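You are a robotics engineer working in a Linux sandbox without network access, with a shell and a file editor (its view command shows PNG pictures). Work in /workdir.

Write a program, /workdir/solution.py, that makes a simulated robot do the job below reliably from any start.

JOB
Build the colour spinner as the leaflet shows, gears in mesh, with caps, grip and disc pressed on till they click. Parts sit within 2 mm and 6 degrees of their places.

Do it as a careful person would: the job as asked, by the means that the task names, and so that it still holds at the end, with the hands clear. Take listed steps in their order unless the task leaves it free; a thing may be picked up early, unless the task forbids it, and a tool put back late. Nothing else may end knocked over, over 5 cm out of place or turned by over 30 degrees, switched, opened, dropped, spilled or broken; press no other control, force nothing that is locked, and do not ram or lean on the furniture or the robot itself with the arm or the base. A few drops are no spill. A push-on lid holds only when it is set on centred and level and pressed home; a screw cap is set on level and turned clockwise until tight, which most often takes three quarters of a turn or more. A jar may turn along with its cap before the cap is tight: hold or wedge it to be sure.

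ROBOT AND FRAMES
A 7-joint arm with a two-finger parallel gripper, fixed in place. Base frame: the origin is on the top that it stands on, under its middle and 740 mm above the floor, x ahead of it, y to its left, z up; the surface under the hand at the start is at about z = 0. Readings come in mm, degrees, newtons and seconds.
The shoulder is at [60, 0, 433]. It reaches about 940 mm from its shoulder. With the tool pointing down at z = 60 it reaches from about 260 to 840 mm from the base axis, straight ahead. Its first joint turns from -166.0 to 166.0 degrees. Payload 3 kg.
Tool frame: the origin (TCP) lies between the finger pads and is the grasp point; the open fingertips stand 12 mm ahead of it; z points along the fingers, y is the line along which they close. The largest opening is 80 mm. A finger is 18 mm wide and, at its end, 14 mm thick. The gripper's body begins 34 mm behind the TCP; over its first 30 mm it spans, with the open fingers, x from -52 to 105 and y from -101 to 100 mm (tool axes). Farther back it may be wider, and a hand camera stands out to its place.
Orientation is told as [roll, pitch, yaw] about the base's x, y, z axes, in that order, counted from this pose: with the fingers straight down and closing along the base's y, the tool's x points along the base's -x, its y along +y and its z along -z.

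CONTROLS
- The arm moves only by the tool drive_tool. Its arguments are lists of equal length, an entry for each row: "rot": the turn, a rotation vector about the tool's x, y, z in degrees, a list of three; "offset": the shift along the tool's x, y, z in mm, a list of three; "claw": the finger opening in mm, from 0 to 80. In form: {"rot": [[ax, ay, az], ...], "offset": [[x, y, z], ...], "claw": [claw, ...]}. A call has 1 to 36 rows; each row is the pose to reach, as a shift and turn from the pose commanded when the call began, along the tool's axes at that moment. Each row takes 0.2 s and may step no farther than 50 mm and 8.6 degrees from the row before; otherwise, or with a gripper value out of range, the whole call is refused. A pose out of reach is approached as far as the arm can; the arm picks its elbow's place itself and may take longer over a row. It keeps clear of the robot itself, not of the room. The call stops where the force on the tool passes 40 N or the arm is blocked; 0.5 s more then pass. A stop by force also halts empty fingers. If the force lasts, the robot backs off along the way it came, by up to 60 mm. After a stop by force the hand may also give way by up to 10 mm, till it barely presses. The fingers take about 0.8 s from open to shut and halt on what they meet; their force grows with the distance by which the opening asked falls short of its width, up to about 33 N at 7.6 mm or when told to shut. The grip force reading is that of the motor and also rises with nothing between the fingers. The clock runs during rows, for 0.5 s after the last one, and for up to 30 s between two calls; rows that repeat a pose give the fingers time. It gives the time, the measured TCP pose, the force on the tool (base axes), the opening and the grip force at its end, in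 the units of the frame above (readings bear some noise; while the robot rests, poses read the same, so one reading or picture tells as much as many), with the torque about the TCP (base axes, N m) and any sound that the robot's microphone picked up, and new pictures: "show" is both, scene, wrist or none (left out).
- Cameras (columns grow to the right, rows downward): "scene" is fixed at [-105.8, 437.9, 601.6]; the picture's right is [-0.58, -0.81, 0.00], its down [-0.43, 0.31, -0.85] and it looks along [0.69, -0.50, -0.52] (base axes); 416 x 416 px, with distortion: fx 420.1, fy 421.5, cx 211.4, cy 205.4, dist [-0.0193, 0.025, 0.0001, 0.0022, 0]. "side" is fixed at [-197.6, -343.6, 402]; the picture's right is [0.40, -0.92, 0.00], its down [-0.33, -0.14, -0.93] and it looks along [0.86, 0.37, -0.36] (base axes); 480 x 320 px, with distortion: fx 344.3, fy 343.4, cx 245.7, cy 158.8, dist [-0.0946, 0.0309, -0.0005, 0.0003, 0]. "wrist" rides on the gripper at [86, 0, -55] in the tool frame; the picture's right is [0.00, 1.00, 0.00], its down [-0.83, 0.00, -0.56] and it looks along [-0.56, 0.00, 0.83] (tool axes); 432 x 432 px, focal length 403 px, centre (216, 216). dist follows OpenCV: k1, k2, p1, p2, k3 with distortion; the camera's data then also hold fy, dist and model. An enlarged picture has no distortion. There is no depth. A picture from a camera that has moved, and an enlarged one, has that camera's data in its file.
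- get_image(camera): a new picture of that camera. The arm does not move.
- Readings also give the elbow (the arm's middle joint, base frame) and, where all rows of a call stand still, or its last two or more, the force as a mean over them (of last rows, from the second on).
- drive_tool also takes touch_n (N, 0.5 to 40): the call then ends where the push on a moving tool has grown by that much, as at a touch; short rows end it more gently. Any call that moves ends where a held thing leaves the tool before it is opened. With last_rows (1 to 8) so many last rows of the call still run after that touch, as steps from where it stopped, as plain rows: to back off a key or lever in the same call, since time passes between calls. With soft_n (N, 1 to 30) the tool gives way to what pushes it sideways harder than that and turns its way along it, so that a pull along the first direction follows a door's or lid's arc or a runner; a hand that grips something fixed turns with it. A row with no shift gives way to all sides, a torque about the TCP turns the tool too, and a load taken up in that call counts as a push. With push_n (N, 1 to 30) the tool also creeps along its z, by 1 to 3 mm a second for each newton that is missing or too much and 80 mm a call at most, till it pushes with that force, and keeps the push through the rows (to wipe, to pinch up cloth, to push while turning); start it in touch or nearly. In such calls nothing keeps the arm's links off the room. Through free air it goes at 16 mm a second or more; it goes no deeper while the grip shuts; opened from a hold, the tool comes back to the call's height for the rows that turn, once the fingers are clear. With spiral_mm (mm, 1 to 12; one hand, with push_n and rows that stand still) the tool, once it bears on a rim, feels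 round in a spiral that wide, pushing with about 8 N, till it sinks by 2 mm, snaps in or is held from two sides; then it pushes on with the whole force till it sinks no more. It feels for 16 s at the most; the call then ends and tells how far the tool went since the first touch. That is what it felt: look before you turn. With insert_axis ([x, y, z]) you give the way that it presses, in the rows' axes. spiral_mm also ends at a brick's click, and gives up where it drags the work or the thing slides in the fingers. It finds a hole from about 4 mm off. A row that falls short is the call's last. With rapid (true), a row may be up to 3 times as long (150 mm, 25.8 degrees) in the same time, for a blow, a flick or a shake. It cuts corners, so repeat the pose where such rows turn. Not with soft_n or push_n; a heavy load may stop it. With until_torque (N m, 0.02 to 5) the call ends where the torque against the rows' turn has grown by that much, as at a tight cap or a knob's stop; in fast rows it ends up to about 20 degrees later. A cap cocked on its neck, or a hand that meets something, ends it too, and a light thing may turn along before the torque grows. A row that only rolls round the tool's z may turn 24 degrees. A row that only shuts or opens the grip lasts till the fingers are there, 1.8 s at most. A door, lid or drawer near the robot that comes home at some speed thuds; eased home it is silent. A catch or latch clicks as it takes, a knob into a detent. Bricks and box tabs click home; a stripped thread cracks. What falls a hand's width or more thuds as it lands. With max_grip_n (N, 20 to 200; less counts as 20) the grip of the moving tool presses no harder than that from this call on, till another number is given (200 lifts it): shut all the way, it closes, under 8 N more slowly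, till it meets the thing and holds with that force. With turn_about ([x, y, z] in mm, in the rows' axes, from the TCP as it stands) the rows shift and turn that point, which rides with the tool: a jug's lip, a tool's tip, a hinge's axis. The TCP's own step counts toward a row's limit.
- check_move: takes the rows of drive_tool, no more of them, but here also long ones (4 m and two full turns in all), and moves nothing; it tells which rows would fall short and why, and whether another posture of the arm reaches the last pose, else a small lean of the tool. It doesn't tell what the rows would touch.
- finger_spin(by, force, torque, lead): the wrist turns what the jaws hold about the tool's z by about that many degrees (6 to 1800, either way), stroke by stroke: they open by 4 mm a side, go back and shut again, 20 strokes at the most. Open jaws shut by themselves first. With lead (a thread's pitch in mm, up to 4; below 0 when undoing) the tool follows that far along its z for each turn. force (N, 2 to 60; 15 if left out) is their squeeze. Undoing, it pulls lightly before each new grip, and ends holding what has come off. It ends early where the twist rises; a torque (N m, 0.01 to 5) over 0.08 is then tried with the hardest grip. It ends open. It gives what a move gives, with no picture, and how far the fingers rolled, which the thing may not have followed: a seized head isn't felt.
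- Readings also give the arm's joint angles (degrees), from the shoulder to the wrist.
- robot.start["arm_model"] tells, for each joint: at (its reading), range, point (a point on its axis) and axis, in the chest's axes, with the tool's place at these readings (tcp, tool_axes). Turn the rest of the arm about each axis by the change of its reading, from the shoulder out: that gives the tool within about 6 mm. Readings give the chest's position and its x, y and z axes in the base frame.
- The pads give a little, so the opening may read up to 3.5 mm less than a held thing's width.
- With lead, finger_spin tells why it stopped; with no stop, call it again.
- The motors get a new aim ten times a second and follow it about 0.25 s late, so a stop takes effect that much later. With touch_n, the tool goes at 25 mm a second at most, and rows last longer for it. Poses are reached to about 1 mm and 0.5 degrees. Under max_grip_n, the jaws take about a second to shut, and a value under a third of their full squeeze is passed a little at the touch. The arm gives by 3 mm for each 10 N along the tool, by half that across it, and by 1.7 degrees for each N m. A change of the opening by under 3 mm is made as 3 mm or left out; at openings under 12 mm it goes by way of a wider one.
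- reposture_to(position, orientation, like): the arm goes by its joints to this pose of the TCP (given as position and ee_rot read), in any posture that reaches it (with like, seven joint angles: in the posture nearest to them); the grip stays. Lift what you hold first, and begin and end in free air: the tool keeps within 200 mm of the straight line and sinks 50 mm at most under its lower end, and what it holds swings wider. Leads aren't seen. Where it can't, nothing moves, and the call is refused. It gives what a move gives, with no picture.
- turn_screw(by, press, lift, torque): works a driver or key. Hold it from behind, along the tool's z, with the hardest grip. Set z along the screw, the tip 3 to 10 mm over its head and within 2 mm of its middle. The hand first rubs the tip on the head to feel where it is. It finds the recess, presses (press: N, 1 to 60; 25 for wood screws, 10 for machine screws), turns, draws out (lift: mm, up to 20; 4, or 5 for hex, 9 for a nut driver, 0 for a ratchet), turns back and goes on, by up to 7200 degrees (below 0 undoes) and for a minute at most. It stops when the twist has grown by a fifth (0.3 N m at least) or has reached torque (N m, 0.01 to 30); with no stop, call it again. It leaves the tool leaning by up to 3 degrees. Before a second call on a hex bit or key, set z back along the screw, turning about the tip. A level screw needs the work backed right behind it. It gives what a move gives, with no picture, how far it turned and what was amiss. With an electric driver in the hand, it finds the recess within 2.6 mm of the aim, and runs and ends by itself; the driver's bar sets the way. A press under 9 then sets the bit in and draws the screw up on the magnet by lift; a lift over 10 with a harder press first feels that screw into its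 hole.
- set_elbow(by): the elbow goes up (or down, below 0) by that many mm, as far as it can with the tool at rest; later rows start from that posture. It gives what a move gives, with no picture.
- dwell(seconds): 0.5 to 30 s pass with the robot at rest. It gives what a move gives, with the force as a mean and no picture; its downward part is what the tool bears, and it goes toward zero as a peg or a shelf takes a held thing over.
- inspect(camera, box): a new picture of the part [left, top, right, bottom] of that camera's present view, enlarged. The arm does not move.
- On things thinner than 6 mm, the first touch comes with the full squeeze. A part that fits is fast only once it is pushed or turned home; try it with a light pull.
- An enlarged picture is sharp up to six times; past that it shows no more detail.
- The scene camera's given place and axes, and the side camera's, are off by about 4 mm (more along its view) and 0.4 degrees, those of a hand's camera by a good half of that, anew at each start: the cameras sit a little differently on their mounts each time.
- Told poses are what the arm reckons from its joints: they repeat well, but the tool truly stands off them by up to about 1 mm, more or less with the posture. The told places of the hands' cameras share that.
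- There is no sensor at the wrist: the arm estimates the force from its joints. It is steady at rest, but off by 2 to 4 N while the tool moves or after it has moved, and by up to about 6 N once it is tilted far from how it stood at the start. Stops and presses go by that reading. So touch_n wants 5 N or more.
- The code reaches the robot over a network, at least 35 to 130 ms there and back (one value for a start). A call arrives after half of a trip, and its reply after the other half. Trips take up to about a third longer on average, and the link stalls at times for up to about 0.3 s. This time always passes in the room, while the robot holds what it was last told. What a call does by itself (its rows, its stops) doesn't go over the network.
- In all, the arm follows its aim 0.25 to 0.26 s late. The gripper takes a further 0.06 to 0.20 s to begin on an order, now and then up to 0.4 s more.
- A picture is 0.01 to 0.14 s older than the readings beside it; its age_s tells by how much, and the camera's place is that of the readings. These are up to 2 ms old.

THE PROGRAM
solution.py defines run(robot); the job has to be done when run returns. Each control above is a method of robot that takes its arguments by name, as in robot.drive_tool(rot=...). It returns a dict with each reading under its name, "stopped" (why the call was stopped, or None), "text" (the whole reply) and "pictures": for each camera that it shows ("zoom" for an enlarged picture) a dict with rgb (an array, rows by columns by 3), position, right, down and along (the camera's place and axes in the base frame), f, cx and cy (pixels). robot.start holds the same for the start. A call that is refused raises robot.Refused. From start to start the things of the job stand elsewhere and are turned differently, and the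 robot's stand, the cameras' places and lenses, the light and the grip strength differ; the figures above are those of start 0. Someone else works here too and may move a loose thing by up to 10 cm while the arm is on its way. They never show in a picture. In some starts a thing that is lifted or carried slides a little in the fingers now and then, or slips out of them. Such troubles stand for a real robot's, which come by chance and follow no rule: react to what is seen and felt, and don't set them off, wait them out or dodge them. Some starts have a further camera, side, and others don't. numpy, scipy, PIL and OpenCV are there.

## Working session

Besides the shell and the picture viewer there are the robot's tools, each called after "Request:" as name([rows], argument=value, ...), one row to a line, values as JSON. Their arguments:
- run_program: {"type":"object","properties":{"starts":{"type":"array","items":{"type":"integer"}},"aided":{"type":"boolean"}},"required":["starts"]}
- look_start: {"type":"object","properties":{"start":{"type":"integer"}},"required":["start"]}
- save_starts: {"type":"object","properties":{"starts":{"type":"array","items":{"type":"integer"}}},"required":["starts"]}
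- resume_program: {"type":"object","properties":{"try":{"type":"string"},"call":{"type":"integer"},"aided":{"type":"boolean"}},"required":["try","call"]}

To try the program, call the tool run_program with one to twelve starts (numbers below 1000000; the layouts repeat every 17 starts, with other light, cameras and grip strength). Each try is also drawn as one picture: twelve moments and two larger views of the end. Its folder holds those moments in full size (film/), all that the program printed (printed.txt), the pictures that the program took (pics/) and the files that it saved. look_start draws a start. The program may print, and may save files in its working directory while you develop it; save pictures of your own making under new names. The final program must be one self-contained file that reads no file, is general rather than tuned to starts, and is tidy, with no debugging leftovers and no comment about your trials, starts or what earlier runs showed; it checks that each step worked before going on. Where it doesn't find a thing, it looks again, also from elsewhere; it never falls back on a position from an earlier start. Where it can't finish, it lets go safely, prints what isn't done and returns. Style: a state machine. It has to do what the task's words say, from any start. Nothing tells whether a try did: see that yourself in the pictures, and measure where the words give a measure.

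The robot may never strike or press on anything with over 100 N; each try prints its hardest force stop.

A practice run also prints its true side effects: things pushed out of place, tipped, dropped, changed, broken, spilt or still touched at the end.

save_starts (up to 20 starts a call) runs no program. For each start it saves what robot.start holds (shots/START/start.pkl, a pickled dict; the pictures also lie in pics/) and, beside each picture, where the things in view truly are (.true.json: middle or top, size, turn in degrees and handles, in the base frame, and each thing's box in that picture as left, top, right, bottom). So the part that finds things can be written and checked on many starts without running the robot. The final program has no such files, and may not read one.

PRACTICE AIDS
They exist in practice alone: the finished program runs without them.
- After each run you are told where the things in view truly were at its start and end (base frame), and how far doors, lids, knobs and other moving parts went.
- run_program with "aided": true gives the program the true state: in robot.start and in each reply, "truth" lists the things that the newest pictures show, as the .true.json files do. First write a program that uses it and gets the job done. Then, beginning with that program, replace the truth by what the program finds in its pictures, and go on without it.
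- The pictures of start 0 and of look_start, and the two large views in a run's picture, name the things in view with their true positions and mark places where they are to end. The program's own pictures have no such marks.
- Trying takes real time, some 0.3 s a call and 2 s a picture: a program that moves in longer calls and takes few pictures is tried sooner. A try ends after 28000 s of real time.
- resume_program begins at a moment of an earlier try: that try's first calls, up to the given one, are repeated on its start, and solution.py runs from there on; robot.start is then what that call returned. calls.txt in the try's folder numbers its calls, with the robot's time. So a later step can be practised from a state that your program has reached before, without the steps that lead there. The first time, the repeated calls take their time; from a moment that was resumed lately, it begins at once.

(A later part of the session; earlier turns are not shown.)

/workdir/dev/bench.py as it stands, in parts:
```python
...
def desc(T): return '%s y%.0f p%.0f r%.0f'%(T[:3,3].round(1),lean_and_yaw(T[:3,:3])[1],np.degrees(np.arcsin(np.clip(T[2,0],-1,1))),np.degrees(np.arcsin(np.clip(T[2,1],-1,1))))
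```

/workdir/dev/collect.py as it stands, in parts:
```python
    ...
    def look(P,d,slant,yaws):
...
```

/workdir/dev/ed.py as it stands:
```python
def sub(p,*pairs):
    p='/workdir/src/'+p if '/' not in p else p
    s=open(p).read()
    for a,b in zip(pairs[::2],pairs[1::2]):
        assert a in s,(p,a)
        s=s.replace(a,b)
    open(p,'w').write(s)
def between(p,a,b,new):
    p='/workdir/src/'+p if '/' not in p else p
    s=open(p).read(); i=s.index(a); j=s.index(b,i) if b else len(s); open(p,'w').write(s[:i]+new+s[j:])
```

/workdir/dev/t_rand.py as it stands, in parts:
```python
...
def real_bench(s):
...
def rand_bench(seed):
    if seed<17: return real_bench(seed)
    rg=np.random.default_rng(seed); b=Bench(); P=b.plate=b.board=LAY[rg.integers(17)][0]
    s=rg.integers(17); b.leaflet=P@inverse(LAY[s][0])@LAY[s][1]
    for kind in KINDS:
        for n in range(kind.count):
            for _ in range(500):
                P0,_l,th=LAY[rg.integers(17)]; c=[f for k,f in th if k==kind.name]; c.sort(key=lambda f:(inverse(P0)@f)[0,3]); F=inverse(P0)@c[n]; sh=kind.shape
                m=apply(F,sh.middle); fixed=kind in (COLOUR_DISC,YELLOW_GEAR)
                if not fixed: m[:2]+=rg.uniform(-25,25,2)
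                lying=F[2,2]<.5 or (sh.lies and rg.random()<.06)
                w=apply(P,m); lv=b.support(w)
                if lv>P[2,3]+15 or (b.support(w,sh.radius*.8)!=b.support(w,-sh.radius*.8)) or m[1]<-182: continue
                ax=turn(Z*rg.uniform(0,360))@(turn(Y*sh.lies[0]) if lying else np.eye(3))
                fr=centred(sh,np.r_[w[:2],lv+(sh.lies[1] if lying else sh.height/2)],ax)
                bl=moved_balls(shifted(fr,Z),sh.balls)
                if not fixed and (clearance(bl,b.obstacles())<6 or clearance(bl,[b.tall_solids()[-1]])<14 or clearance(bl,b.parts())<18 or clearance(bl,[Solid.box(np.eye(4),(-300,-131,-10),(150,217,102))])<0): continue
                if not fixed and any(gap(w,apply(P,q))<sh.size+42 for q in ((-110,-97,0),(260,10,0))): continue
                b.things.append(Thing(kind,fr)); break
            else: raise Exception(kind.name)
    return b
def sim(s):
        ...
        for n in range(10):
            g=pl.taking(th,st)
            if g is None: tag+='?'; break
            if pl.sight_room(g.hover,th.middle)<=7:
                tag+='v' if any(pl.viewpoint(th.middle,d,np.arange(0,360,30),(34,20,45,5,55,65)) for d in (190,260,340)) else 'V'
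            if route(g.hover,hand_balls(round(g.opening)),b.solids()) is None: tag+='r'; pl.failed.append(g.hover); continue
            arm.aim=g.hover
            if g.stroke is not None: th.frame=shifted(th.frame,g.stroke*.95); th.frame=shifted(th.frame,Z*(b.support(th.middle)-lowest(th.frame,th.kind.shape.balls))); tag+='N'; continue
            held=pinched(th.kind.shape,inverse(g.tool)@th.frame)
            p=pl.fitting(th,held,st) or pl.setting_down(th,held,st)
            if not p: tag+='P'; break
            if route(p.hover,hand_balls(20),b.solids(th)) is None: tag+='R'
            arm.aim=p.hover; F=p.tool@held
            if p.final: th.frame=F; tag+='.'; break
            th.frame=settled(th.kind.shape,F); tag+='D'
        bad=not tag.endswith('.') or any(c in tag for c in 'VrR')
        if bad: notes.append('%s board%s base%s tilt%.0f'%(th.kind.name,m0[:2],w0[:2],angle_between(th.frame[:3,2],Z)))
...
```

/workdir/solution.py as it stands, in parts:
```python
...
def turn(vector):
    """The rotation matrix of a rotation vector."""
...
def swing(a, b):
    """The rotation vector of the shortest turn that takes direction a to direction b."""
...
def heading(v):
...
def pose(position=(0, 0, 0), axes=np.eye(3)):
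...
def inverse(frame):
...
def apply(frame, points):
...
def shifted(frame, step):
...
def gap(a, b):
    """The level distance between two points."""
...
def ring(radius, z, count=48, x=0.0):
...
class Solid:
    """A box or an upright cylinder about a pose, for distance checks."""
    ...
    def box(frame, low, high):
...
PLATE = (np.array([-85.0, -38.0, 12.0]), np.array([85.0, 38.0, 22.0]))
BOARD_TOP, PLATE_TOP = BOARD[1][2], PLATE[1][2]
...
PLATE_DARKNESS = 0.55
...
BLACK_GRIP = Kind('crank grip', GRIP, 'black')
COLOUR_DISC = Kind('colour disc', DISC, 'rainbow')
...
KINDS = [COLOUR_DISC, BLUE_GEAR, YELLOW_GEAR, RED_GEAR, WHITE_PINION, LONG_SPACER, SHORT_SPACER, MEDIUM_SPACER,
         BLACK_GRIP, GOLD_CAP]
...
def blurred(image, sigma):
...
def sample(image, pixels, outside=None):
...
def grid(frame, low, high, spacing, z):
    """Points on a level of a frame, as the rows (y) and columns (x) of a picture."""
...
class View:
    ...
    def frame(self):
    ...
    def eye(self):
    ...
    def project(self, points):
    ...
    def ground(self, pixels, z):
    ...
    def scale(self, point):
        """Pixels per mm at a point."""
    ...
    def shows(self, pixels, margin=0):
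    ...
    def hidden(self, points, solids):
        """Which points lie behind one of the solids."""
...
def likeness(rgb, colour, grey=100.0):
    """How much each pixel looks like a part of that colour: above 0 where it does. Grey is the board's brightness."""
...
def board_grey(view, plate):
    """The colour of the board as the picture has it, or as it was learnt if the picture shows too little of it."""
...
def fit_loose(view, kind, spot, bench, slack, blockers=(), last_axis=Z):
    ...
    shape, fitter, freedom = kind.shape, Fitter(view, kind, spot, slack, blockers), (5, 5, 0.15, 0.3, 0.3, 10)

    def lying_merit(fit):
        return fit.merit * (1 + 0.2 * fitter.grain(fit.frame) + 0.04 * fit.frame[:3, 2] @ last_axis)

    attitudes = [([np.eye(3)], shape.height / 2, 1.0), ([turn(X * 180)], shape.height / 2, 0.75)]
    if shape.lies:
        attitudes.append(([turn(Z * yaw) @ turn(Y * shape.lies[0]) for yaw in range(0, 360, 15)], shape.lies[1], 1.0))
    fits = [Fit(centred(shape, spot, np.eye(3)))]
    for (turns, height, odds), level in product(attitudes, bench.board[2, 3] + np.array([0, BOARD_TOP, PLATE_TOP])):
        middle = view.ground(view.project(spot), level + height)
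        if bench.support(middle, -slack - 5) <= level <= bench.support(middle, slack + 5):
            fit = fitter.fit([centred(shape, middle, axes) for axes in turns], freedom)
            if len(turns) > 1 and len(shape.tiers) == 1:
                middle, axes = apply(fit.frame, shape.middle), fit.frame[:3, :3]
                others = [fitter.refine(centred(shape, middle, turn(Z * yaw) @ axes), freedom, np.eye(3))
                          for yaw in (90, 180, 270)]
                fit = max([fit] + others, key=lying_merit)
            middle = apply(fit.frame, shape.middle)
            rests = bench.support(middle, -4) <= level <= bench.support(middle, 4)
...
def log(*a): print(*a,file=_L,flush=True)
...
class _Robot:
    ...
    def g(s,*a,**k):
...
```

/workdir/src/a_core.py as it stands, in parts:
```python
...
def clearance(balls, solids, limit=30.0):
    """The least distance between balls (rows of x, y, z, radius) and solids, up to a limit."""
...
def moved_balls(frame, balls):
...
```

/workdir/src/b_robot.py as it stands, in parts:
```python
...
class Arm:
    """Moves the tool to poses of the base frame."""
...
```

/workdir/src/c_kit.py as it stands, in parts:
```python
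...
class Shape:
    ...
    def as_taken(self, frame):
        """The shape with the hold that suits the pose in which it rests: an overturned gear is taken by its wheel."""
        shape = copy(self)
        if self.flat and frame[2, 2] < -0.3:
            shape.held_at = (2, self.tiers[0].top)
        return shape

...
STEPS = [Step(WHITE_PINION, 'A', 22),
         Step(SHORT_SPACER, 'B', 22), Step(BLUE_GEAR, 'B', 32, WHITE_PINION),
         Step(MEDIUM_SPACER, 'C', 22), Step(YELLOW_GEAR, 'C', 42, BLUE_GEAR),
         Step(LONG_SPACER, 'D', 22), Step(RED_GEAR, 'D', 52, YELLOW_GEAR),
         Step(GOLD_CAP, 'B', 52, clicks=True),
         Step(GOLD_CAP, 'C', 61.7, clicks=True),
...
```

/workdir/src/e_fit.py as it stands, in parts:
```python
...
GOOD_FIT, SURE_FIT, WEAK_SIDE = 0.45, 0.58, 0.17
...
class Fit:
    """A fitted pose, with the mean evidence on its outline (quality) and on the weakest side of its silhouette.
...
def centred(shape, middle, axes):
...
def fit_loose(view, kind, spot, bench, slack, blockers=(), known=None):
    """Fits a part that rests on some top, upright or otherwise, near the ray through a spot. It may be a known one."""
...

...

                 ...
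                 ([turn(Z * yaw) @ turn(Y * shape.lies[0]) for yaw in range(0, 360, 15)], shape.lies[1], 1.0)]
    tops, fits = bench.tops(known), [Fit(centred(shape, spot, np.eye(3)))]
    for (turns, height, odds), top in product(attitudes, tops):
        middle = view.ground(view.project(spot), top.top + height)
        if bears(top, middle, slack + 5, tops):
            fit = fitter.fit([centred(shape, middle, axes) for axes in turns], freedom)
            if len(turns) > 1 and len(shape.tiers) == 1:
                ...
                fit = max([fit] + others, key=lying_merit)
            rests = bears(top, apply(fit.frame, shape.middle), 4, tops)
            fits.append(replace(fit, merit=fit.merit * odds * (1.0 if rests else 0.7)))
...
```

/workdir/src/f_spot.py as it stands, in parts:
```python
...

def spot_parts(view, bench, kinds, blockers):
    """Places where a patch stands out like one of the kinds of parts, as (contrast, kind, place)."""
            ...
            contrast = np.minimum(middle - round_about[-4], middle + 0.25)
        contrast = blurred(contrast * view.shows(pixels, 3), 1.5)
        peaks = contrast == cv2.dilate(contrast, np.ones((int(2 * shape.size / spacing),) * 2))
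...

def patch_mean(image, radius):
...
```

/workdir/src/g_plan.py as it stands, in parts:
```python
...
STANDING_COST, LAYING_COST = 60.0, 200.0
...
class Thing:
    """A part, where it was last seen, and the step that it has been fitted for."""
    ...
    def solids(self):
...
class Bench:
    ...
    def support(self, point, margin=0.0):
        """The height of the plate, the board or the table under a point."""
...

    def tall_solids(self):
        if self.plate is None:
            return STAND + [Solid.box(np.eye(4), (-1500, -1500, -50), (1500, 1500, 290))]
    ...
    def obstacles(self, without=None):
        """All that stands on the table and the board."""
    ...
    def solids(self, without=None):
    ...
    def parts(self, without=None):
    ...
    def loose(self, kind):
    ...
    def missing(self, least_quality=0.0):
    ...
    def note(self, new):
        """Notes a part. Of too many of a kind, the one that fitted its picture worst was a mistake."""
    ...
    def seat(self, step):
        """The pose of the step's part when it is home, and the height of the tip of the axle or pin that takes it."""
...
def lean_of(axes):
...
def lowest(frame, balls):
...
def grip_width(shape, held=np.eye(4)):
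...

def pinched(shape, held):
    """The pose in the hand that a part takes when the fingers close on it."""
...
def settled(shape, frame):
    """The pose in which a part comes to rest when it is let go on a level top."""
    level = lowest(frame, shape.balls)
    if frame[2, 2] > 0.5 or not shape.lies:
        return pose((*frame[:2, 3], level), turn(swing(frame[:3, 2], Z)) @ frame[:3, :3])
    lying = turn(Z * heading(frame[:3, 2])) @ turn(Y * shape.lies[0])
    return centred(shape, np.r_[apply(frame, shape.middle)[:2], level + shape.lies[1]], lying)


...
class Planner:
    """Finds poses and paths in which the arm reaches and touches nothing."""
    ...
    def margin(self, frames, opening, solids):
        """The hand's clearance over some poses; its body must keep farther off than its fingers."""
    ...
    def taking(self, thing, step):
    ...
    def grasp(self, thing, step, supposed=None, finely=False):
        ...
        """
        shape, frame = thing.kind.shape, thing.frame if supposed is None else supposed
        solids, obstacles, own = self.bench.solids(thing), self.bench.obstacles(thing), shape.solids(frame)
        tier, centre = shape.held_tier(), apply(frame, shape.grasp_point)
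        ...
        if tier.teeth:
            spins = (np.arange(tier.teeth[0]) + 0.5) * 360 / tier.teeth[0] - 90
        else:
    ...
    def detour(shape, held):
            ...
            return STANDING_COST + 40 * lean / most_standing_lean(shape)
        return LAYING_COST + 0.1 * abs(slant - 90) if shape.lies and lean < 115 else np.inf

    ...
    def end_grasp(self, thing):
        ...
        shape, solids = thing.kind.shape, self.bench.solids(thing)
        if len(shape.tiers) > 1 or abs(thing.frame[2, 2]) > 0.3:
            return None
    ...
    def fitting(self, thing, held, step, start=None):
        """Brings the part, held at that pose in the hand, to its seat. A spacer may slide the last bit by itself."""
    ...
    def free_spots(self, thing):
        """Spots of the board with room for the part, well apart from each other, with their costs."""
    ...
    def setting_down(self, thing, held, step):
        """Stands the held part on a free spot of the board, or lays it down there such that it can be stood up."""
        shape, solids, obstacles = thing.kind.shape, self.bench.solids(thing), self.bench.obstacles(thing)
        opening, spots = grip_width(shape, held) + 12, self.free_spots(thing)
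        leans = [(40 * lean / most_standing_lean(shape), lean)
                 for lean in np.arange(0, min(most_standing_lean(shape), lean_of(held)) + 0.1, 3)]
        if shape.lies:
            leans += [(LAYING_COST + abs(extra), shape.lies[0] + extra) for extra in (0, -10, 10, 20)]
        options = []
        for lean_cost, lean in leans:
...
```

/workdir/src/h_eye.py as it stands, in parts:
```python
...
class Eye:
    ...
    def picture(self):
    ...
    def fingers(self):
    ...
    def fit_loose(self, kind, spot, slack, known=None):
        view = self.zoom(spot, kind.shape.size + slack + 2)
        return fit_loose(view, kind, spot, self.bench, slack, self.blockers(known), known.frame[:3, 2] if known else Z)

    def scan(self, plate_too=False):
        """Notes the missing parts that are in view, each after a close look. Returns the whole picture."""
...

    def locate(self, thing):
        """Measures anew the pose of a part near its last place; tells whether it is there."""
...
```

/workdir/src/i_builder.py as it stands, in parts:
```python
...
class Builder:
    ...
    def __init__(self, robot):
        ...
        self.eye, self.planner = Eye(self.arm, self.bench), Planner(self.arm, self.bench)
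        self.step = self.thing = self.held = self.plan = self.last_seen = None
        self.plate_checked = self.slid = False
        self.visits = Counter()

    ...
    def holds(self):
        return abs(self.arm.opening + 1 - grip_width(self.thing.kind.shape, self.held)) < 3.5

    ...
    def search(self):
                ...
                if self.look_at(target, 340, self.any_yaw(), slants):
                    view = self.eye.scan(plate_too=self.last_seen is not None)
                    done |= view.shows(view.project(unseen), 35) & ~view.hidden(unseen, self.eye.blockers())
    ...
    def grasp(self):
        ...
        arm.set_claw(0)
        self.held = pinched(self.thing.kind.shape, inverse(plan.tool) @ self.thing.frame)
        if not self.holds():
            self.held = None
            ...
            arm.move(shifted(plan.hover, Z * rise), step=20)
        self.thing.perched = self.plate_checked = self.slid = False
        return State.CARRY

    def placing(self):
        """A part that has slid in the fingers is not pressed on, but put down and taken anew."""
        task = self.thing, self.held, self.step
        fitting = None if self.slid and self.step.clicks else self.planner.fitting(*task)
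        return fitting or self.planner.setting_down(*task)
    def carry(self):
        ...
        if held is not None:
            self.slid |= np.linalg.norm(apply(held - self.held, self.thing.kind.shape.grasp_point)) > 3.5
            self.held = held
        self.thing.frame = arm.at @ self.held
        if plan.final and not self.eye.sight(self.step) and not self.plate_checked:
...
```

```bash
cd /workdir; cat > /tmp/ed1.py <<'EOF'
exec(open('/workdir/dev/ed.py').read())
sub('e_fit.py',
"""    tops, fits = bench.tops(known), [Fit(centred(shape, spot, np.eye(3)))]
    for (turns, height, odds), top in product(attitudes, tops):
        middle = view.ground(view.project(spot), top.top + height)
        if bears(top, middle, slack + 5, tops):
""",
"""    fits = [Fit(centred(shape, spot, np.eye(3)))]
    for (turns, height, odds), level in product(attitudes, bench.levels(spot, known)):
        middle = view.ground(view.project(spot), level + height)
        if bench.bears(middle, level, slack + 5, known):
""",
"rests = bears(top, apply(fit.frame, shape.middle), 4, tops)","rests = bench.bears(apply(fit.frame, shape.middle), level, 4, known)")
sub('g_plan.py',
"""    def tall_solids(self):
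""",
'''    def faces(self, without=None):
        """The wide, level tiers of the parts, on which another part may come to lie."""
        return [solid for solid in self.parts(without) if solid.half[0] > 20 and abs(solid.frame[2, 2]) > 0.95]

    def levels(self, point, without=None):
        """The heights of the table, the board and the plate, and of the faces near a point."""
        near = [face.top for face in self.faces(without) if gap(face.middle, point) < 45]
        return [*self.board[2, 3] + np.array([0, BOARD_TOP, PLATE_TOP]), *near]

    def bears(self, point, level, margin, without=None):
        """Whether there is a top at that level under a point, give or take a margin."""
        on_face = any(face.top == level and gap(face.middle, point) < face.half[0] + margin
                      for face in self.faces(without))
        return on_face or self.support(point, -margin) <= level <= self.support(point, margin)

    def tall_solids(self):
''',
"""    level = lowest(frame, shape.balls)
    if frame[2, 2] > 0.5 or not shape.lies:
        return pose((*frame[:2, 3], level), turn(swing(frame[:3, 2], Z)) @ frame[:3, :3])
    lying = turn(Z * heading(frame[:3, 2])) @ turn(Y * shape.lies[0])
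    return centred(shape, np.r_[apply(frame, shape.middle)[:2], level + shape.lies[1]], lying)
""",
"""    touching = min(apply(frame, shape.balls[:, :3]), key=lambda point: point[2])
    if frame[2, 2] > 0.5:
        return pose(touching, turn(swing(frame[:3, 2], Z))) @ shifted(frame, -touching)
    lying = turn(Z * heading(frame[:3, 2])) @ turn(Y * shape.lies[0])
    axes = turn(swing(frame[:3, 2], lying[:, 2])) @ frame[:3, :3]
    return centred(shape, np.r_[apply(frame, shape.middle)[:2], touching[2] + shape.lies[1]], axes)
""",
'''def pinched(shape, held):''',
'''def lying_leans(shape):
    """The leans from which a part that is let go is sure to settle on its side or rim, the best first."""
    return shape.lies[0] + np.array((0, 3) if shape.flat else (0, -10, 10, 20))


def pinched(shape, held):''',
"""        shape, frame = thing.kind.shape, thing.frame if supposed is None else supposed
""",
"""        frame = thing.frame if supposed is None else supposed
        shape = thing.kind.shape.as_taken(frame)
""",
"spins = (np.arange(tier.teeth[0]) + 0.5) * 360 / tier.teeth[0] - 90",
"spins = (np.arange(tier.teeth[0]) + 0.5) * 360 / tier.teeth[0] + tier.teeth[2] - 90",
"if shape.lies and lean < 115 else np.inf","if lean < lying_leans(shape).max() + 4 else np.inf",
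"if len(shape.tiers) > 1 or abs(thing.frame[2, 2]) > 0.3:","if len(shape.tiers) > 1 or shape.flat or abs(thing.frame[2, 2]) > 0.3:",
"""        if shape.lies:
            leans += [(LAYING_COST + abs(extra), shape.lies[0] + extra) for extra in (0, -10, 10, 20)]
""",
"""        leans += [(LAYING_COST + abs(lean - shape.lies[0]), lean) for lean in lying_leans(shape)]
""",
"grip_width(shape, held) + 12, self.free_spots(thing)","self.arm.opening + 13, self.free_spots(thing)")
sub('h_eye.py',
"self.blockers(known), known.frame[:3, 2] if known else Z)","self.blockers(known), known)")
between('h_eye.py','    def scan(self','    def locate(self',
'''    def scan(self, fallen=False):
        """Notes the missing parts that are in view, each after a close look. Returns the whole picture.

        A part that has fallen may also lie on the plate, on a gear or on the disc.
        """
        bench, view = self.bench, self.picture()
        blockers = self.fingers() + bench.tall_solids()
        if not fallen:
            blockers.append(Solid.box(bench.plate, PLATE[0] - 3, PLATE[1] + (3, 3, 8)))
        spots = spot_parts(view, bench, bench.missing(SURE_FIT), blockers, fallen)
        tries = Counter()
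        for _, kind, place in sorted(spots, key=lambda spot: (KINDS.index(spot[1]), -spot[0])):
            foot = view.ground(view.project(place), place[2] / 2)
            under = [thing.kind for thing in bench.things if view.hidden([foot], thing.solids())[0]]
            known = any(other is kind or not (fallen and other.shape.flat) for other in under)
            mistaken = any(other is kind and gap(place, spot) < 12 for other, spot in self.mistakes)
            whole = view.shows(view.project(place), kind.shape.size * view.scale(place))
            wanted = kind in bench.missing(SURE_FIT) and tries[kind, bool(under)] < kind.count + 2
            if wanted and whole and not known and not mistaken:
                tries[kind, bool(under)] += 1
                fit = self.fit_loose(kind, place, 6 + 0.35 * kind.shape.height)
                if fit.quality > (SURE_FIT if under else GOOD_FIT) and fit.weakest > WEAK_SIDE:
                    bench.note(Thing(kind, fit.frame, fit.quality))
        return view

''')
between('f_spot.py','def spot_parts(',"        contrast = blurred(",
'''def spot_parts(view, bench, kinds, blockers, fallen):
    """Places where a patch stands out like one of the kinds of parts, as (contrast, kind, place).

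    A disc that has fallen may show its white underside.
    """
    spacing, border = 1.5, 40
    points = grid(bench.board, (-500, -260), (500, 300), spacing, BOARD_TOP)
    pixels = view.project(points)
    rgb, grey = sample(view.rgb, pixels), board_grey(view, bench.board)[1]
    on_plate = np.any([(np.abs(apply(inverse(bench.plate), view.ground(pixels, z))[..., :2]) < PLATE[1][:2] + 4).all(-1)
                       for z in (BOARD_TOP, PLATE_TOP)], axis=0)
    inner = (slice(border, -border),) * 2
    looks = [(kind, kind.colour) for kind in kinds] + [(COLOUR_DISC, 'white')] * (fallen and COLOUR_DISC in kinds)
    spots = []
    for kind, colour in looks:
        shape = kind.shape
        core = 0.7 * shape.radius if shape.flat else min(0.6 * shape.radius, 6)
        if colour == 'rainbow':
            hues = np.log(rgb + 8) - np.log(rgb + 8).mean(-1, keepdims=True)
            contrast = (patch_mean(np.linalg.norm(hues, axis=-1), core / spacing)
                        - np.linalg.norm(patch_mean(hues, core / spacing), axis=-1) - 0.1)
        else:
            shade = np.float32(PLATE_DARKNESS) * (on_plate & (kind is BLACK_GRIP))
            middle = patch_mean(likeness(rgb, colour, grey) - shade, core / spacing)
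            offsets = np.round(ring((shape.size + core + 3) / spacing, 0, 12)[:, :2]).astype(int)
            round_about = np.sort([np.roll(middle, offset, (0, 1)) for offset in offsets], 0)
            contrast = np.minimum(middle - round_about[-4], middle + 0.25)
''')
sub('i_builder.py',
"self.step = self.thing = self.held = self.plan = self.last_seen = None","self.step = self.thing = self.held = self.width = self.plan = self.last_seen = None",
"abs(self.arm.opening + 1 - grip_width(self.thing.kind.shape, self.held)) < 3.5","abs(self.arm.opening + 1 - self.width) < 3.5",
"""        self.held = pinched(self.thing.kind.shape, inverse(plan.tool) @ self.thing.frame)
""",
"""        shape = self.thing.kind.shape.as_taken(self.thing.frame)
        self.held = pinched(shape, inverse(plan.tool) @ self.thing.frame)
        self.width = grip_width(shape, self.held)
""",
"self.eye.scan(plate_too=self.last_seen is not None)","self.eye.scan(fallen=self.last_seen is not None)")
sub('/workdir/dev/t_rand.py',"(sh.lies and rg.random()<.06)","(not sh.flat and rg.random()<.06)",
"held=pinched(th.kind.shape,inverse(g.tool)@th.frame)","sh=th.kind.shape.as_taken(th.frame); held=pinched(sh,inverse(g.tool)@th.frame); arm.opening=grip_width(sh,held)-1")
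EOF
python3 /tmp/ed1.py; cat dev/bench.py | head -30; dev/build.sh final; awk 'length>120' solution.py; (time OMP_NUM_THREADS=1 python3 dev/t_rand.py 0-17) 2>&1 | cut -c1-150; nproc
```

```text
exec(open('/workdir/dev/lib.py').read())
import pickle,time
KN={k.name:k for k in KINDS}
BENCHES=pickle.load(open('/workdir/dev/benches.pkl','rb'))
class R: start=pickle.load(open('/workdir/shots/0/start.pkl','rb'))
def bench_of(s):
    d=BENCHES[s]; b=Bench(); b.plate=b.board=d['plate']; b.leaflet=d['leaflet']; b.things=[Thing(KN[k],f.copy()) for k,f in d['things']]; return b
def desc(T): return '%s y%.0f p%.0f r%.0f'%(T[:3,3].round(1),lean_and_yaw(T[:3,:3])[1],np.degrees(np.arcsin(np.clip(T[2,0],-1,1))),np.degrees(np.arcsin(np.clip(T[2,1],-1,1))))
ok  0 . . . . . . . . . . D. . 27s  {'j': 26, 'rows': 223}
ok  1 D. . . . . . . . . . D. . 27s  {'j': 28, 'rows': 274}
ok  2 . . . . . . . . v. . DD. . 29s  {'j': 28, 'rows': 283}
ok  3 . . . . . . . . . . DD. . 28s  {'j': 27, 'rows': 262, 'd': 1}
ok  4 . . . . . . . . . NND. DD. . 42s  {'j': 29, 'rows': 287, 'd': 3}
ok  5 . . . . . . . . . D. DD. . 35s  {'j': 28, 'rows': 233, 'd': 2}
ok  6 . . . . . . . . . . D. . 26s  {'j': 25, 'rows': 213, 'd': 1}
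ok  7 . . . . . . . . . . D. . 24s  {'j': 26, 'rows': 267}
ok  8 . . . . D. . . . . . DD. . 29s  {'j': 28, 'rows': 245, 'd': 2}
ok  9 . . . . . . . . . . D. . 24s  {'j': 26, 'rows': 230}
ok  10 DD. . . . . . . . . . DD. . 33s  {'j': 31, 'rows': 324, 'd': 1}
ok  11 . . . . . . . . D. . DD. . 28s  {'j': 28, 'rows': 257, 'd': 2}
ok  12 . . . . . . . . . . D. . 30s  {'j': 26, 'rows': 244}
ok  13 . . . . . . . . . D. DD. . 42s  {'j': 29, 'rows': 278, 'd': 1}
ok  14 DD. . . . . . . . . . D. . 28s  {'j': 29, 'rows': 323, 'd': 1}
ok  15 . . . . . . . . . D. . . 26s  {'j': 25, 'rows': 259, 'd': 1}
ok  16 . . . . . . . . . vD. DD. . 44s  {'j': 30, 'rows': 318}

real	4m40.171s
user	8m30.411s
sys	0m9.828s
2
```

```bash
cd /workdir; python3 - <<'EOF'
exec(open('/workdir/dev/ed.py').read())
sub('g_plan.py',"if lean < lying_leans(shape).max() + 4 else","if lean <= lying_leans(shape).max() + 4 else")
EOF
cat > dev/t_flip.py <<'EOF'
exec(open("/workdir/dev/t_rand.py").read().rsplit("\nif __n"+"ame__",1)[0])
def flip(seed):
    rg=np.random.default_rng(seed); b=real_bench(seed%17); arm=Arm(R); pl=Planner(arm,b); T0=time.process_time()
    idx=[2,4,6,11][seed%4]
    for st in STEPS[:idx]:
        th=b.loose(st.kind)[0]; th.frame=b.seat(st)[0]; th.step=st
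    st=STEPS[idx]; th=b.loose(st.kind)[0]; sh=st.kind.shape; m0=th.middle
    mode=rg.choice(['flat','flat','rim'])
    for _ in range(999):
        w=m0+(b.plate[:3,3]-m0)*rg.uniform(0,1)+np.r_[rg.normal(0,35,2),0]; lv=b.support(w)
        if b.support(w,15)!=b.support(w,-15) or lv>b.board[2,3]+15: continue
        tilt=90 if mode=='rim' else 165 if sh.cranked else 180
        ax=turn(Z*rg.uniform(0,360))@turn(-Y*tilt)@turn(Z*(rg.uniform(0,360) if not sh.cranked or mode=='rim' else 180))
        fr=centred(sh,w,ax); fr=shifted(fr,Z*(lv-lowest(fr,sh.balls)))
        if clearance(moved_balls(shifted(fr,Z),sh.balls),b.obstacles(th))>2: break
    th.frame=fr; tag=''; at=apply(inverse(b.plate),th.middle).round()
    for n in range(8):
        g=pl.taking(th,st)
        if g is None: tag+='?'; break
        arm.aim=g.hover
        if g.stroke is not None: th.frame=shifted(th.frame,g.stroke*.95); th.frame=shifted(th.frame,Z*(b.support(th.middle)-lowest(th.frame,sh.balls))); tag+='N'; continue
        s2=sh.as_taken(th.frame); held=pinched(s2,inverse(g.tool)@th.frame); arm.opening=grip_width(s2,held)-1
        p=pl.fitting(th,held,st) or pl.setting_down(th,held,st)
        tag+=' [%s sl%.0f'%(desc(g.tool).split('] ')[1],lean_of(held))
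        if not p: tag+=' P'; break
        arm.aim=p.hover; F=p.tool@held
        if p.final: tag+=' .'; break
        th.frame=settled(sh,F); tag+=' > %s lean%.0f]'%(desc(p.tool).split('] ')[1],np.degrees(np.arccos(F[2,2])))
    return '%s %d %s %s %s %s %.0fs'%('ok ' if tag.endswith('.') else 'BAD',seed,st.kind.name,mode,at[:2],tag,time.process_time()-T0)
if __name__=='__main__':
    from multiprocessing import Pool
    a=sys.argv[1:]; seeds=range(*map(int,a[0].split('-'))) if '-' in a[0] else list(map(int,a))
    for l in Pool(2).imap(flip,seeds): print(l,flush=True)
EOF
OMP_NUM_THREADS=1 timeout 550 python3 dev/t_flip.py 0-24
```

```text
ok  0 blue gear rim [-236.  -14.]  [y115 p45 r5 sl45 > y87 p-42 r-0 lean3] [y87 p-0 r-0 sl0 . 1s
ok  1 yellow gear flat [ 23. -64.]  [y34 p50 r0 sl130 > y64 p-40 r0 lean90] [y61 p50 r-6 sl40 > y57 p-40 r-0 lean0] [y57 p-0 r-0 sl0 . 7s
```

```bash
cd /workdir; pkill -f t_flip; cat > /tmp/t1.py <<'EOF'
import faulthandler; faulthandler.dump_traceback_later(40,exit=True)
exec(open("/workdir/dev/t_flip.py").read().rsplit("\nif __n"+"ame__",1)[0])
print(flip(int(sys.argv[1])))
EOF
OMP_NUM_THREADS=1 python3 /tmp/t1.py 2 2>&1 | tail -20; OMP_NUM_THREADS=1 python3 /tmp/t1.py 3 2>&1 | tail
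```

```text
Timeout (0:00:40)!
Thread 0x00007f07bd108780 (most recent call first):
  File "/workdir/src/b_robot.py", line 106 in arm_balls
  File "/workdir/src/g_plan.py", line 239 in links_clear
  File "/workdir/src/g_plan.py", line 244 in reaches
  File "/workdir/src/g_plan.py", line 362 in check
  File "/workdir/src/g_plan.py", line 152 in cheapest
  File "/workdir/src/g_plan.py", line 384 in grasp
  File "/workdir/src/g_plan.py", line 329 in taking
  File "<string>", line 18 in flip
  File "/tmp/t1.py", line 3 in <module>
ok  3 colour disc rim [-109.  -70.]  [y34 p-30 r0 sl60 > y34 p45 r-0 lean15] [y34 p0 r0 sl0 . 2s
```

```bash
cd /workdir; cat > /tmp/t1.py <<'EOF'
exec(open("/workdir/dev/t_flip.py").read().rsplit("\nif __n"+"ame__",1)[0])
import faulthandler; faulthandler.dump_traceback_later(200,exit=True)
def w(name):
    f=getattr(Planner,name)
    def g(s,th,*a,**k):
        t=time.process_time(); r=f(s,th,*a,**k)
        if len(a)<2 or name!='grasp': print(name,k,apply(inverse(s.bench.plate),th.middle).round(),th.middle.round(),(inverse(s.bench.plate)@th.frame)[:3,2].round(2),r and desc(r.tool),'%.1fs'%(time.process_time()-t),flush=True)
        return r
    setattr(Planner,name,g)
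for n in('grasp','end_grasp','nudge','setting_down'): w(n)
print(flip(int(sys.argv[1])))
EOF
OMP_NUM_THREADS=1 python3 /tmp/t1.py 2 2>&1 | tail -20
```

```text
grasp {} [234. 111.  25.] [306.  64.  26.] [-0.99  0.16  0.  ] None 25.1s
end_grasp {} [234. 111.  25.] [306.  64.  26.] [-0.99  0.16  0.  ] None 0.0s
grasp {'finely': True} [234. 111.  25.] [306.  64.  26.] [-0.99  0.16  0.  ] None 43.9s
nudge {} [234. 111.  25.] [306.  64.  26.] [-0.99  0.16  0.  ] [282.2  18.3  16.2] y-30 p15 r-0 2.5s
grasp {} [199. 101.  25.] [324.  96.  26.] [-0.99  0.16  0.  ] None 29.0s
end_grasp {} [199. 101.  25.] [324.  96.  26.] [-0.99  0.16  0.  ] None 0.0s
grasp {'finely': True} [199. 101.  25.] [324.  96.  26.] [-0.99  0.16  0.  ] None 54.8s
nudge {} [199. 101.  25.] [324.  96.  26.] [-0.99  0.16  0.  ] [355.6 126.8  14.9] y-45 p0 r0 2.6s
grasp {} [235. 101.  25.] [299.  70.  26.] [-0.99  0.16  0.  ] None 25.4s
end_grasp {} [235. 101.  25.] [299.  70.  26.] [-0.99  0.16  0.  ] None 0.0s
Timeout (0:03:20)!
Thread 0x00007f66420bb780 (most recent call first):
  File "/workdir/src/g_plan.py", line 368 in check
  File "/workdir/src/g_plan.py", line 152 in cheapest
  File "/workdir/src/g_plan.py", line 384 in grasp
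  File "/tmp/t1.py", line 6 in g
  File "/workdir/src/g_plan.py", line 329 in taking
  File "<string>", line 18 in flip
  File "/tmp/t1.py", line 11 in <module>
```

```bash
cd /workdir; python3 - <<'EOF'
exec(open('/workdir/dev/ed.py').read())
sub('/workdir/dev/t_flip.py',"        g=pl.taking(th,st)\n","        if time.process_time()-T0>60: tag+=' SLOW'; break\n        g=pl.taking(th,st)\n","Pool(2).imap(flip","Pool(2).imap_unordered(flip")
EOF
OMP_NUM_THREADS=1 timeout 570 python3 dev/t_flip.py 3-40
```

```text
ok  3 colour disc rim [-109.  -70.]  [y34 p-30 r0 sl60 > y34 p45 r-0 lean15] [y34 p0 r0 sl0 . 2s
ok  4 blue gear rim [-176.   11.]  [y-144 p-37 r8 sl53 > y-178 p53 r-0 lean0] [y-178 p0 r-0 sl0 . 16s
BAD 6 crank gear flat [242. 131.]  [y76 p37 r7 sl130 P 2s
ok  7 colour disc rim [-54. -94.]  [y116 p55 r-0 sl35 > y-4 p-23 r-0 lean12] [y-4 p-0 r-0 sl0 . 2s
ok  8 blue gear rim [-179.  -64.]  [y-100 p48 r-15 sl40 > y99 p-40 r0 lean0] [y99 p-0 r0 sl0 . 2s
ok  9 yellow gear flat [210. -49.]  [y-27 p50 r0 sl130 > y123 p-40 r0 lean90] [y127 p44 r9 sl45 > y-108 p-42 r0 lean3] [y-180 p-0 r0 sl0 . 5s
BAD 5 yellow gear rim [242.  29.] NNN SLOW 65s
BAD 11 colour disc flat [-90. -91.]  [y-90 p-25 r0 sl155 P 2s
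ok  12 blue gear flat [-130.    0.]  [y139 p-30 r0 sl150 > y139 p60 r0 lean90] [y-47 p49 r-12 sl40 > y155 p-34 r0 lean6] [y155 p-0 r0 sl0 . 4s
ok  10 crank gear rim [112.  17.]  [y128 p54 r9 sl35 > y76 p-35 r0 lean0] [y30 p-0 r0 sl0 . 49s
ok  14 crank gear flat [105.  35.]  [y-12 p-45 r-0 sl150 > y18 p60 r-0 lean90] [y-157 p49 r10 sl40 > y30 p-31 r-0 lean9] [y30 p-0 r0 sl0 . 9s
ok  15 colour disc rim [-107.  -23.]  [y-12 p-20 r0 sl70 > y18 p55 r0 lean15] [y18 p-0 r0 sl0 . 2s
ok  16 blue gear flat [-218.  -18.]  [y41 p-30 r0 sl150 > y131 p60 r-0 lean90] [y-54 p38 r-15 sl50 > y-121 p-38 r-0 lean12] [y-157 p-0 r-0 sl0 . 9s
ok  17 yellow gear rim [203.  38.]  [y87 p40 r6 sl50 > y180 p-38 r0 lean12] [y180 p-0 r0 sl0 . 2s
BAD 13 yellow gear rim [226. -54.] NNNNNN SLOW 67s
BAD 19 colour disc flat [ -55. -117.]  [y0 p-25 r0 sl155 P 1s
ok  20 blue gear rim [-154.   -1.]  [y-62 p35 r26 sl50 > y159 p-41 r0 lean9] [y123 p0 r0 sl0 . 5s
ok  21 yellow gear flat [105. -82.]  [y129 p-30 r-0 sl150 > y129 p60 r-0 lean90] [y-50 p45 r3 sl45 > y132 p-30 r-0 lean15] [y132 p-0 r-0 sl0 . 4s
ok  22 crank gear rim [119.  27.]  [y69 p-40 r-4 sl50 > y71 p50 r0 lean0] [y71 p0 r-0 sl0 . 2s
BAD 23 colour disc flat [-156.  -70.]  [y0 p-25 r-0 sl155 P 1s
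ok  24 blue gear flat [-141.  -47.]  [y28 p-30 r-0 sl150 > y118 p60 r0 lean90] [y-64 p40 r-6 sl50 > y113 p-38 r0 lean12] [y113 p-0 r0 sl0 . 5s
ok  25 yellow gear flat [ 21. -78.]  [y105 p50 r0 sl130 > y105 p-40 r-0 lean90] [y110 p39 r12 sl50 > y85 p-41 r-0 lean9] [y85 p-0 r-0 sl0 . 4s
BAD 18 crank gear rim [  98. -106.] N SLOW 128s
BAD 27 colour disc flat [-150.  -82.]  [y0 p-25 r0 sl155 P 1s
ok  28 blue gear flat [-306.  -55.]  [y1 p-30 r0 sl150 > y31 p60 r-0 lean90] [y-152 p40 r-6 sl50 > y116 p-38 r0 lean12] [y116 p0 r-0 sl0 . 7s
ok  29 yellow gear rim [159. -14.]  [y84 p-40 r4 sl50 > y82 p50 r-0 lean0] [y82 p0 r-0 sl0 . 1s
BAD 30 crank gear flat [126. -11.]  [y102 p35 r-0 sl130 P 13s
BAD 31 colour disc flat [-141.  -82.]  [y-40 p-25 r0 sl155 P 1s
BAD 26 crank gear rim [115. 101.] N [y-1 p37 r-11 sl53 > y-126 p-32 r0 lean21] SLOW 107s
ok  33 yellow gear rim [189. -34.]  [y-54 p55 r6 sl35 > y131 p-35 r-0 lean0] [y131 p-0 r-0 sl0 . 1s
ok  34 crank gear flat [161.  45.]  [y140 p-15 r0 sl150 > y110 p60 r0 lean90] [y-70 p45 r0 sl45 > y80 p-42 r-0 lean3] [y80 p-0 r-0 sl0 . 7s
BAD 35 colour disc flat [ -70. -100.]  [y-90 p-25 r-0 sl155 P 2s
ok  36 blue gear flat [-117.  -13.]  [y17 p50 r0 sl130 > y137 p-40 r0 lean90] [y133 p44 r-9 sl45 > y128 p-42 r0 lean3] [y128 p-0 r0 sl0 . 4s
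ok  37 yellow gear flat [292.  23.]  [y102 p-30 r0 sl150 > y72 p60 r0 lean90] [y-113 p39 r-12 sl50 > y122 p-38 r-0 lean12] [y122 p0 r0 sl0 . 3s
ok  38 crank gear flat [121.   9.]  [y132 p-15 r-4 sl150 > y133 p60 r-0 lean90] [y-45 p45 r5 sl45 > y138 p-30 r0 lean15] [y128 p0 r0 sl0 . 12s
ok  39 colour disc rim [-58. -56.]  [y82 p-20 r-0 sl70 > y82 p55 r0 lean15] [y82 p-0 r0 sl0 . 2s
BAD 32 blue gear rim [-141.  -51.] NNN SLOW 63s
```

```bash
cd /workdir; python3 - <<'EOF'
exec(open('/workdir/dev/ed.py').read())
sub('g_plan.py',"if lean <= lying_leans(shape).max() + 4 else","if lean <= lying_leans(shape).max() else")
sub('c_kit.py','''"""The shape with the hold that suits the pose in which it rests: an overturned gear is taken by its wheel."""''','''"""The shape with the hold that suits the pose in which it rests: a toppled gear is taken by its wheel."""''',"frame[2, 2] < -0.3","frame[2, 2] < 0.3")
sub('i_builder.py',"self.plate_checked = self.slid = False\n        self.visits","self.plate_checked = self.ill_held = False\n        self.visits",
"""        self.thing.perched = self.plate_checked = self.slid = False
""","""        self.thing.perched = self.plate_checked = False
        self.ill_held = shape.held_at != self.thing.kind.shape.held_at
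""",
'''"""A part that has slid in the fingers is not pressed on, but put down and taken anew."""''','''"""A gear held by its wheel, or a part to be pressed on that has slid in the fingers, is put down first."""''',
"None if self.slid and self.step.clicks else","None if self.ill_held else",
"""            self.slid |= np.linalg.norm(apply(held - self.held, self.thing.kind.shape.grasp_point)) > 3.5
            self.held = held
""","""            slid = np.linalg.norm(apply(held - self.held, self.thing.kind.shape.grasp_point)) > 3.5
            self.held, self.ill_held = held, self.ill_held or slid and self.step.clicks
""")
sub('/workdir/dev/t_flip.py',"p=pl.fitting(th,held,st) or","p=(s2.held_at==sh.held_at and pl.fitting(th,held,st)) or")
EOF
OMP_NUM_THREADS=1 timeout 570 python3 dev/t_flip.py 2-48
```

```text
ok  3 colour disc rim [-109.  -70.]  [y34 p-30 r0 sl60 > y34 p45 r-0 lean15] [y34 p0 r0 sl0 . 2s
ok  2 crank gear rim [234. 111.]  [y32 p49 r-8 sl40 > y-3 p-22 r0 lean18] [y77 p0 r-0 sl0 . 3s
ok  4 blue gear rim [-176.   11.]  [y-141 p-35 r-1 sl55 > y159 p37 r-0 lean18] [y150 p-0 r-0 sl0 . 1s
ok  5 yellow gear rim [242.  29.]  [y34 p-29 r12 sl65 > y30 p47 r0 lean18] [y24 p-0 r-0 sl0 . 2s
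ok  6 crank gear flat [242. 131.]  [y76 p42 r7 sl125 > y80 p-35 r0 lean90] [y80 p50 r0 sl40 > y80 p-22 r0 lean18] [y50 p0 r0 sl0 . 3s
ok  7 colour disc rim [-54. -94.]  [y116 p55 r-0 sl35 > y-4 p-23 r-0 lean12] [y-4 p-0 r-0 sl0 . 2s
ok  8 blue gear rim [-179.  -64.]  [y88 p-35 r-3 sl55 > y89 p37 r-0 lean18] [y71 p0 r-0 sl0 . 1s
ok  9 yellow gear flat [210. -49.]  [y153 p-30 r-0 sl150 > y153 p60 r0 lean90] [y153 p-10 r-0 sl80 > y123 p59 r-0 lean21] [y132 p0 r-0 sl0 . 2s
ok  10 crank gear rim [112.  17.]  [y-57 p0 r12 sl90 > y93 p57 r0 lean33] [y88 p-0 r-0 sl0 . 3s
ok  11 colour disc flat [-90. -91.]  [y-90 p-30 r0 sl150 > y0 p60 r-0 lean90] [y0 p-10 r0 sl80 > y0 p59 r-0 lean21] [y0 p0 r-0 sl0 . 4s
ok  12 blue gear flat [-130.    0.]  [y139 p-30 r0 sl150 > y139 p60 r0 lean90] [y139 p-30 r-0 sl60 > y109 p42 r-0 lean18] [y97 p0 r-0 sl0 . 3s
ok  13 yellow gear rim [226. -54.]  [y-0 p10 r-13 sl100 > y59 p58 r0 lean42] [y50 p0 r-0 sl0 . 1s
ok  15 colour disc rim [-107.  -23.]  [y-12 p-20 r0 sl70 > y18 p55 r0 lean15] [y18 p-0 r0 sl0 . 2s
ok  14 crank gear flat [105.  35.]  [y-12 p-45 r-0 sl150 > y-12 p60 r-0 lean90] [y-12 p-5 r0 sl85 > y48 p58 r0 lean27] [y48 p0 r0 sl0 . 3s
ok  17 yellow gear rim [203.  38.]  [y80 p54 r-9 sl35 > y102 p-17 r-0 lean18] [y117 p-0 r-0 sl0 . 1s
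ok  16 blue gear flat [-218.  -18.]  [y176 p-30 r-0 sl150 > y176 p60 r0 lean90] [y176 p-30 r-0 sl60 > y176 p42 r-0 lean18] [y-172 p0 r0 sl0 . 3s
ok  18 crank gear rim [  98. -106.]  [y111 p-35 r5 sl55 > y49 p37 r0 lean18] [y99 p0 r0 sl0 . 2s
ok  20 blue gear rim [-154.   -1.]  [y108 p-25 r4 sl65 > y77 p47 r-0 lean18] [y71 p0 r-0 sl0 . 1s
ok  19 colour disc flat [ -55. -117.]  [y20 p-30 r-0 sl150 > y80 p60 r0 lean90] [y80 p-15 r0 sl75 > y110 p57 r-0 lean18] [y110 p0 r-0 sl0 . 3s
ok  21 yellow gear flat [105. -82.]  [y129 p-30 r-0 sl150 > y129 p60 r-0 lean90] [y129 p-30 r-0 sl60 > y129 p42 r0 lean18] [y132 p-0 r0 sl0 . 2s
ok  22 crank gear rim [119.  27.]  [y65 p-45 r6 sl45 > y61 p30 r0 lean15] [y61 p0 r-0 sl0 . 2s
ok  24 blue gear flat [-141.  -47.]  [y28 p-30 r-0 sl150 > y88 p60 r0 lean90] [y88 p-25 r-0 sl65 > y88 p47 r-0 lean18] [y82 p0 r-0 sl0 . 1s
ok  23 colour disc flat [-156.  -70.]  [y40 p50 r-0 sl130 > y-170 p-37 r0 lean93] [y10 p-5 r-0 sl85 > y40 p58 r0 lean27] [y40 p-0 r0 sl0 . 4s
ok  25 yellow gear flat [ 21. -78.]  [y105 p55 r0 sl125 > y-165 p-35 r-0 lean90] [y15 p-15 r0 sl75 > y105 p57 r0 lean18] [y117 p0 r0 sl0 . 3s
ok  26 crank gear rim [115. 101.]  [y-177 p-10 r-3 sl80 > y123 p59 r0 lean21] [y103 p0 r-0 sl0 . 2s
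ok  28 blue gear flat [-306.  -55.]  [y1 p-30 r0 sl150 > y1 p60 r-0 lean90] [y1 p-5 r0 sl85 > y31 p58 r-0 lean27] [y25 p0 r-0 sl0 . 1s
ok  27 colour disc flat [-150.  -82.]  [y-30 p-30 r-0 sl150 > y30 p60 r0 lean90] [y30 p-5 r0 sl85 > y60 p58 r0 lean27] [y60 p-0 r-0 sl0 . 3s
ok  29 yellow gear rim [159. -14.]  [y-95 p50 r-1 sl40 > y84 p-25 r0 lean15] [y81 p-0 r0 sl0 . 2s
ok  30 crank gear flat [126. -11.]  [y102 p60 r-0 sl105 > y132 p-15 r-0 lean90] [y132 p55 r0 sl35 > y132 p-17 r0 lean18] [y132 p-0 r-0 sl0 . 4s
ok  31 colour disc flat [-141.  -82.]  [y90 p-30 r-0 sl150 > y90 p60 r-0 lean90] [y90 p-15 r0 sl75 > y60 p57 r0 lean18] [y60 p-0 r0 sl0 . 3s
ok  32 blue gear rim [-141.  -51.]  [y-31 p-5 r3 sl85 > y58 p58 r-0 lean27] [y64 p-0 r-0 sl0 . 1s
ok  33 yellow gear rim [189. -34.]  [y-54 p55 r6 sl35 > y11 p-23 r-0 lean12] [y11 p-0 r-0 sl0 . 2s
ok  34 crank gear flat [161.  45.]  [y140 p-15 r0 sl150 > y140 p60 r0 lean90] [y140 p-5 r-0 sl85 > y110 p55 r0 lean30] [y110 p-0 r0 sl0 . 3s
ok  35 colour disc flat [ -70. -100.]  [y0 p50 r-0 sl130 > y30 p-37 r0 lean93] [y30 p55 r-0 sl35 > y30 p-20 r-0 lean15] [y30 p-0 r-0 sl0 . 3s
ok  36 blue gear flat [-117.  -13.]  [y-148 p-30 r-0 sl150 > y-178 p60 r-0 lean90] [y-178 p-25 r-0 sl65 > y-178 p47 r0 lean18] [y-172 p0 r0 sl0 . 3s
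ok  37 yellow gear flat [292.  23.]  [y102 p-30 r0 sl150 > y72 p60 r0 lean90] [y72 p-10 r0 sl80 > y72 p59 r-0 lean21] [y60 p-0 r-0 sl0 . 2s
ok  39 colour disc rim [-58. -56.]  [y82 p-20 r-0 sl70 > y82 p55 r0 lean15] [y82 p-0 r0 sl0 . 2s
ok  38 crank gear flat [121.   9.]  [y132 p-15 r-4 sl150 > y133 p60 r-0 lean90] [y133 p-5 r0 sl85 > y133 p58 r-0 lean27] [y128 p-0 r-0 sl0 . 4s
ok  40 blue gear flat [-158.   15.]  [y31 p-30 r-0 sl150 > y91 p60 r-0 lean90] [y91 p-40 r0 sl50 > y91 p32 r-0 lean18] [y85 p-0 r0 sl0 . 2s
ok  41 yellow gear flat [199.   6.]  [y167 p-30 r0 sl150 > y167 p60 r0 lean90] [y167 p-10 r-0 sl80 > y137 p59 r-0 lean21] [y143 p0 r0 sl0 . 2s
ok  42 crank gear flat [222.  83.]  [y77 p42 r7 sl125 > y170 p-35 r0 lean90] [y-10 p-5 r0 sl85 > y80 p58 r-0 lean27] [y80 p-0 r-0 sl0 . 3s
ok  44 blue gear rim [-205.  -33.]  [y56 p-35 r6 sl55 > y54 p37 r0 lean18] [y45 p0 r0 sl0 . 1s
ok  43 colour disc flat [-69. -84.]  [y90 p50 r-0 sl130 > y-120 p-37 r0 lean93] [y60 p-10 r0 sl80 > y120 p59 r0 lean21] [y120 p-0 r-0 sl0 . 5s
ok  45 yellow gear rim [108. -24.]  [y38 p5 r-0 sl95 > y38 p59 r0 lean36] [y47 p0 r0 sl0 . 4s
ok  46 crank gear flat [192.  30.]  [y91 p-15 r0 sl150 > y91 p60 r-0 lean90] [y91 p-30 r-0 sl60 > y91 p42 r-0 lean18] [y91 p-0 r-0 sl0 . 2s
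ok  47 colour disc flat [ 44. -80.]  [y60 p50 r-0 sl130 > y90 p-37 r-0 lean93] [y90 p55 r0 sl35 > y60 p-20 r0 lean15] [y60 p0 r0 sl0 . 4s
```

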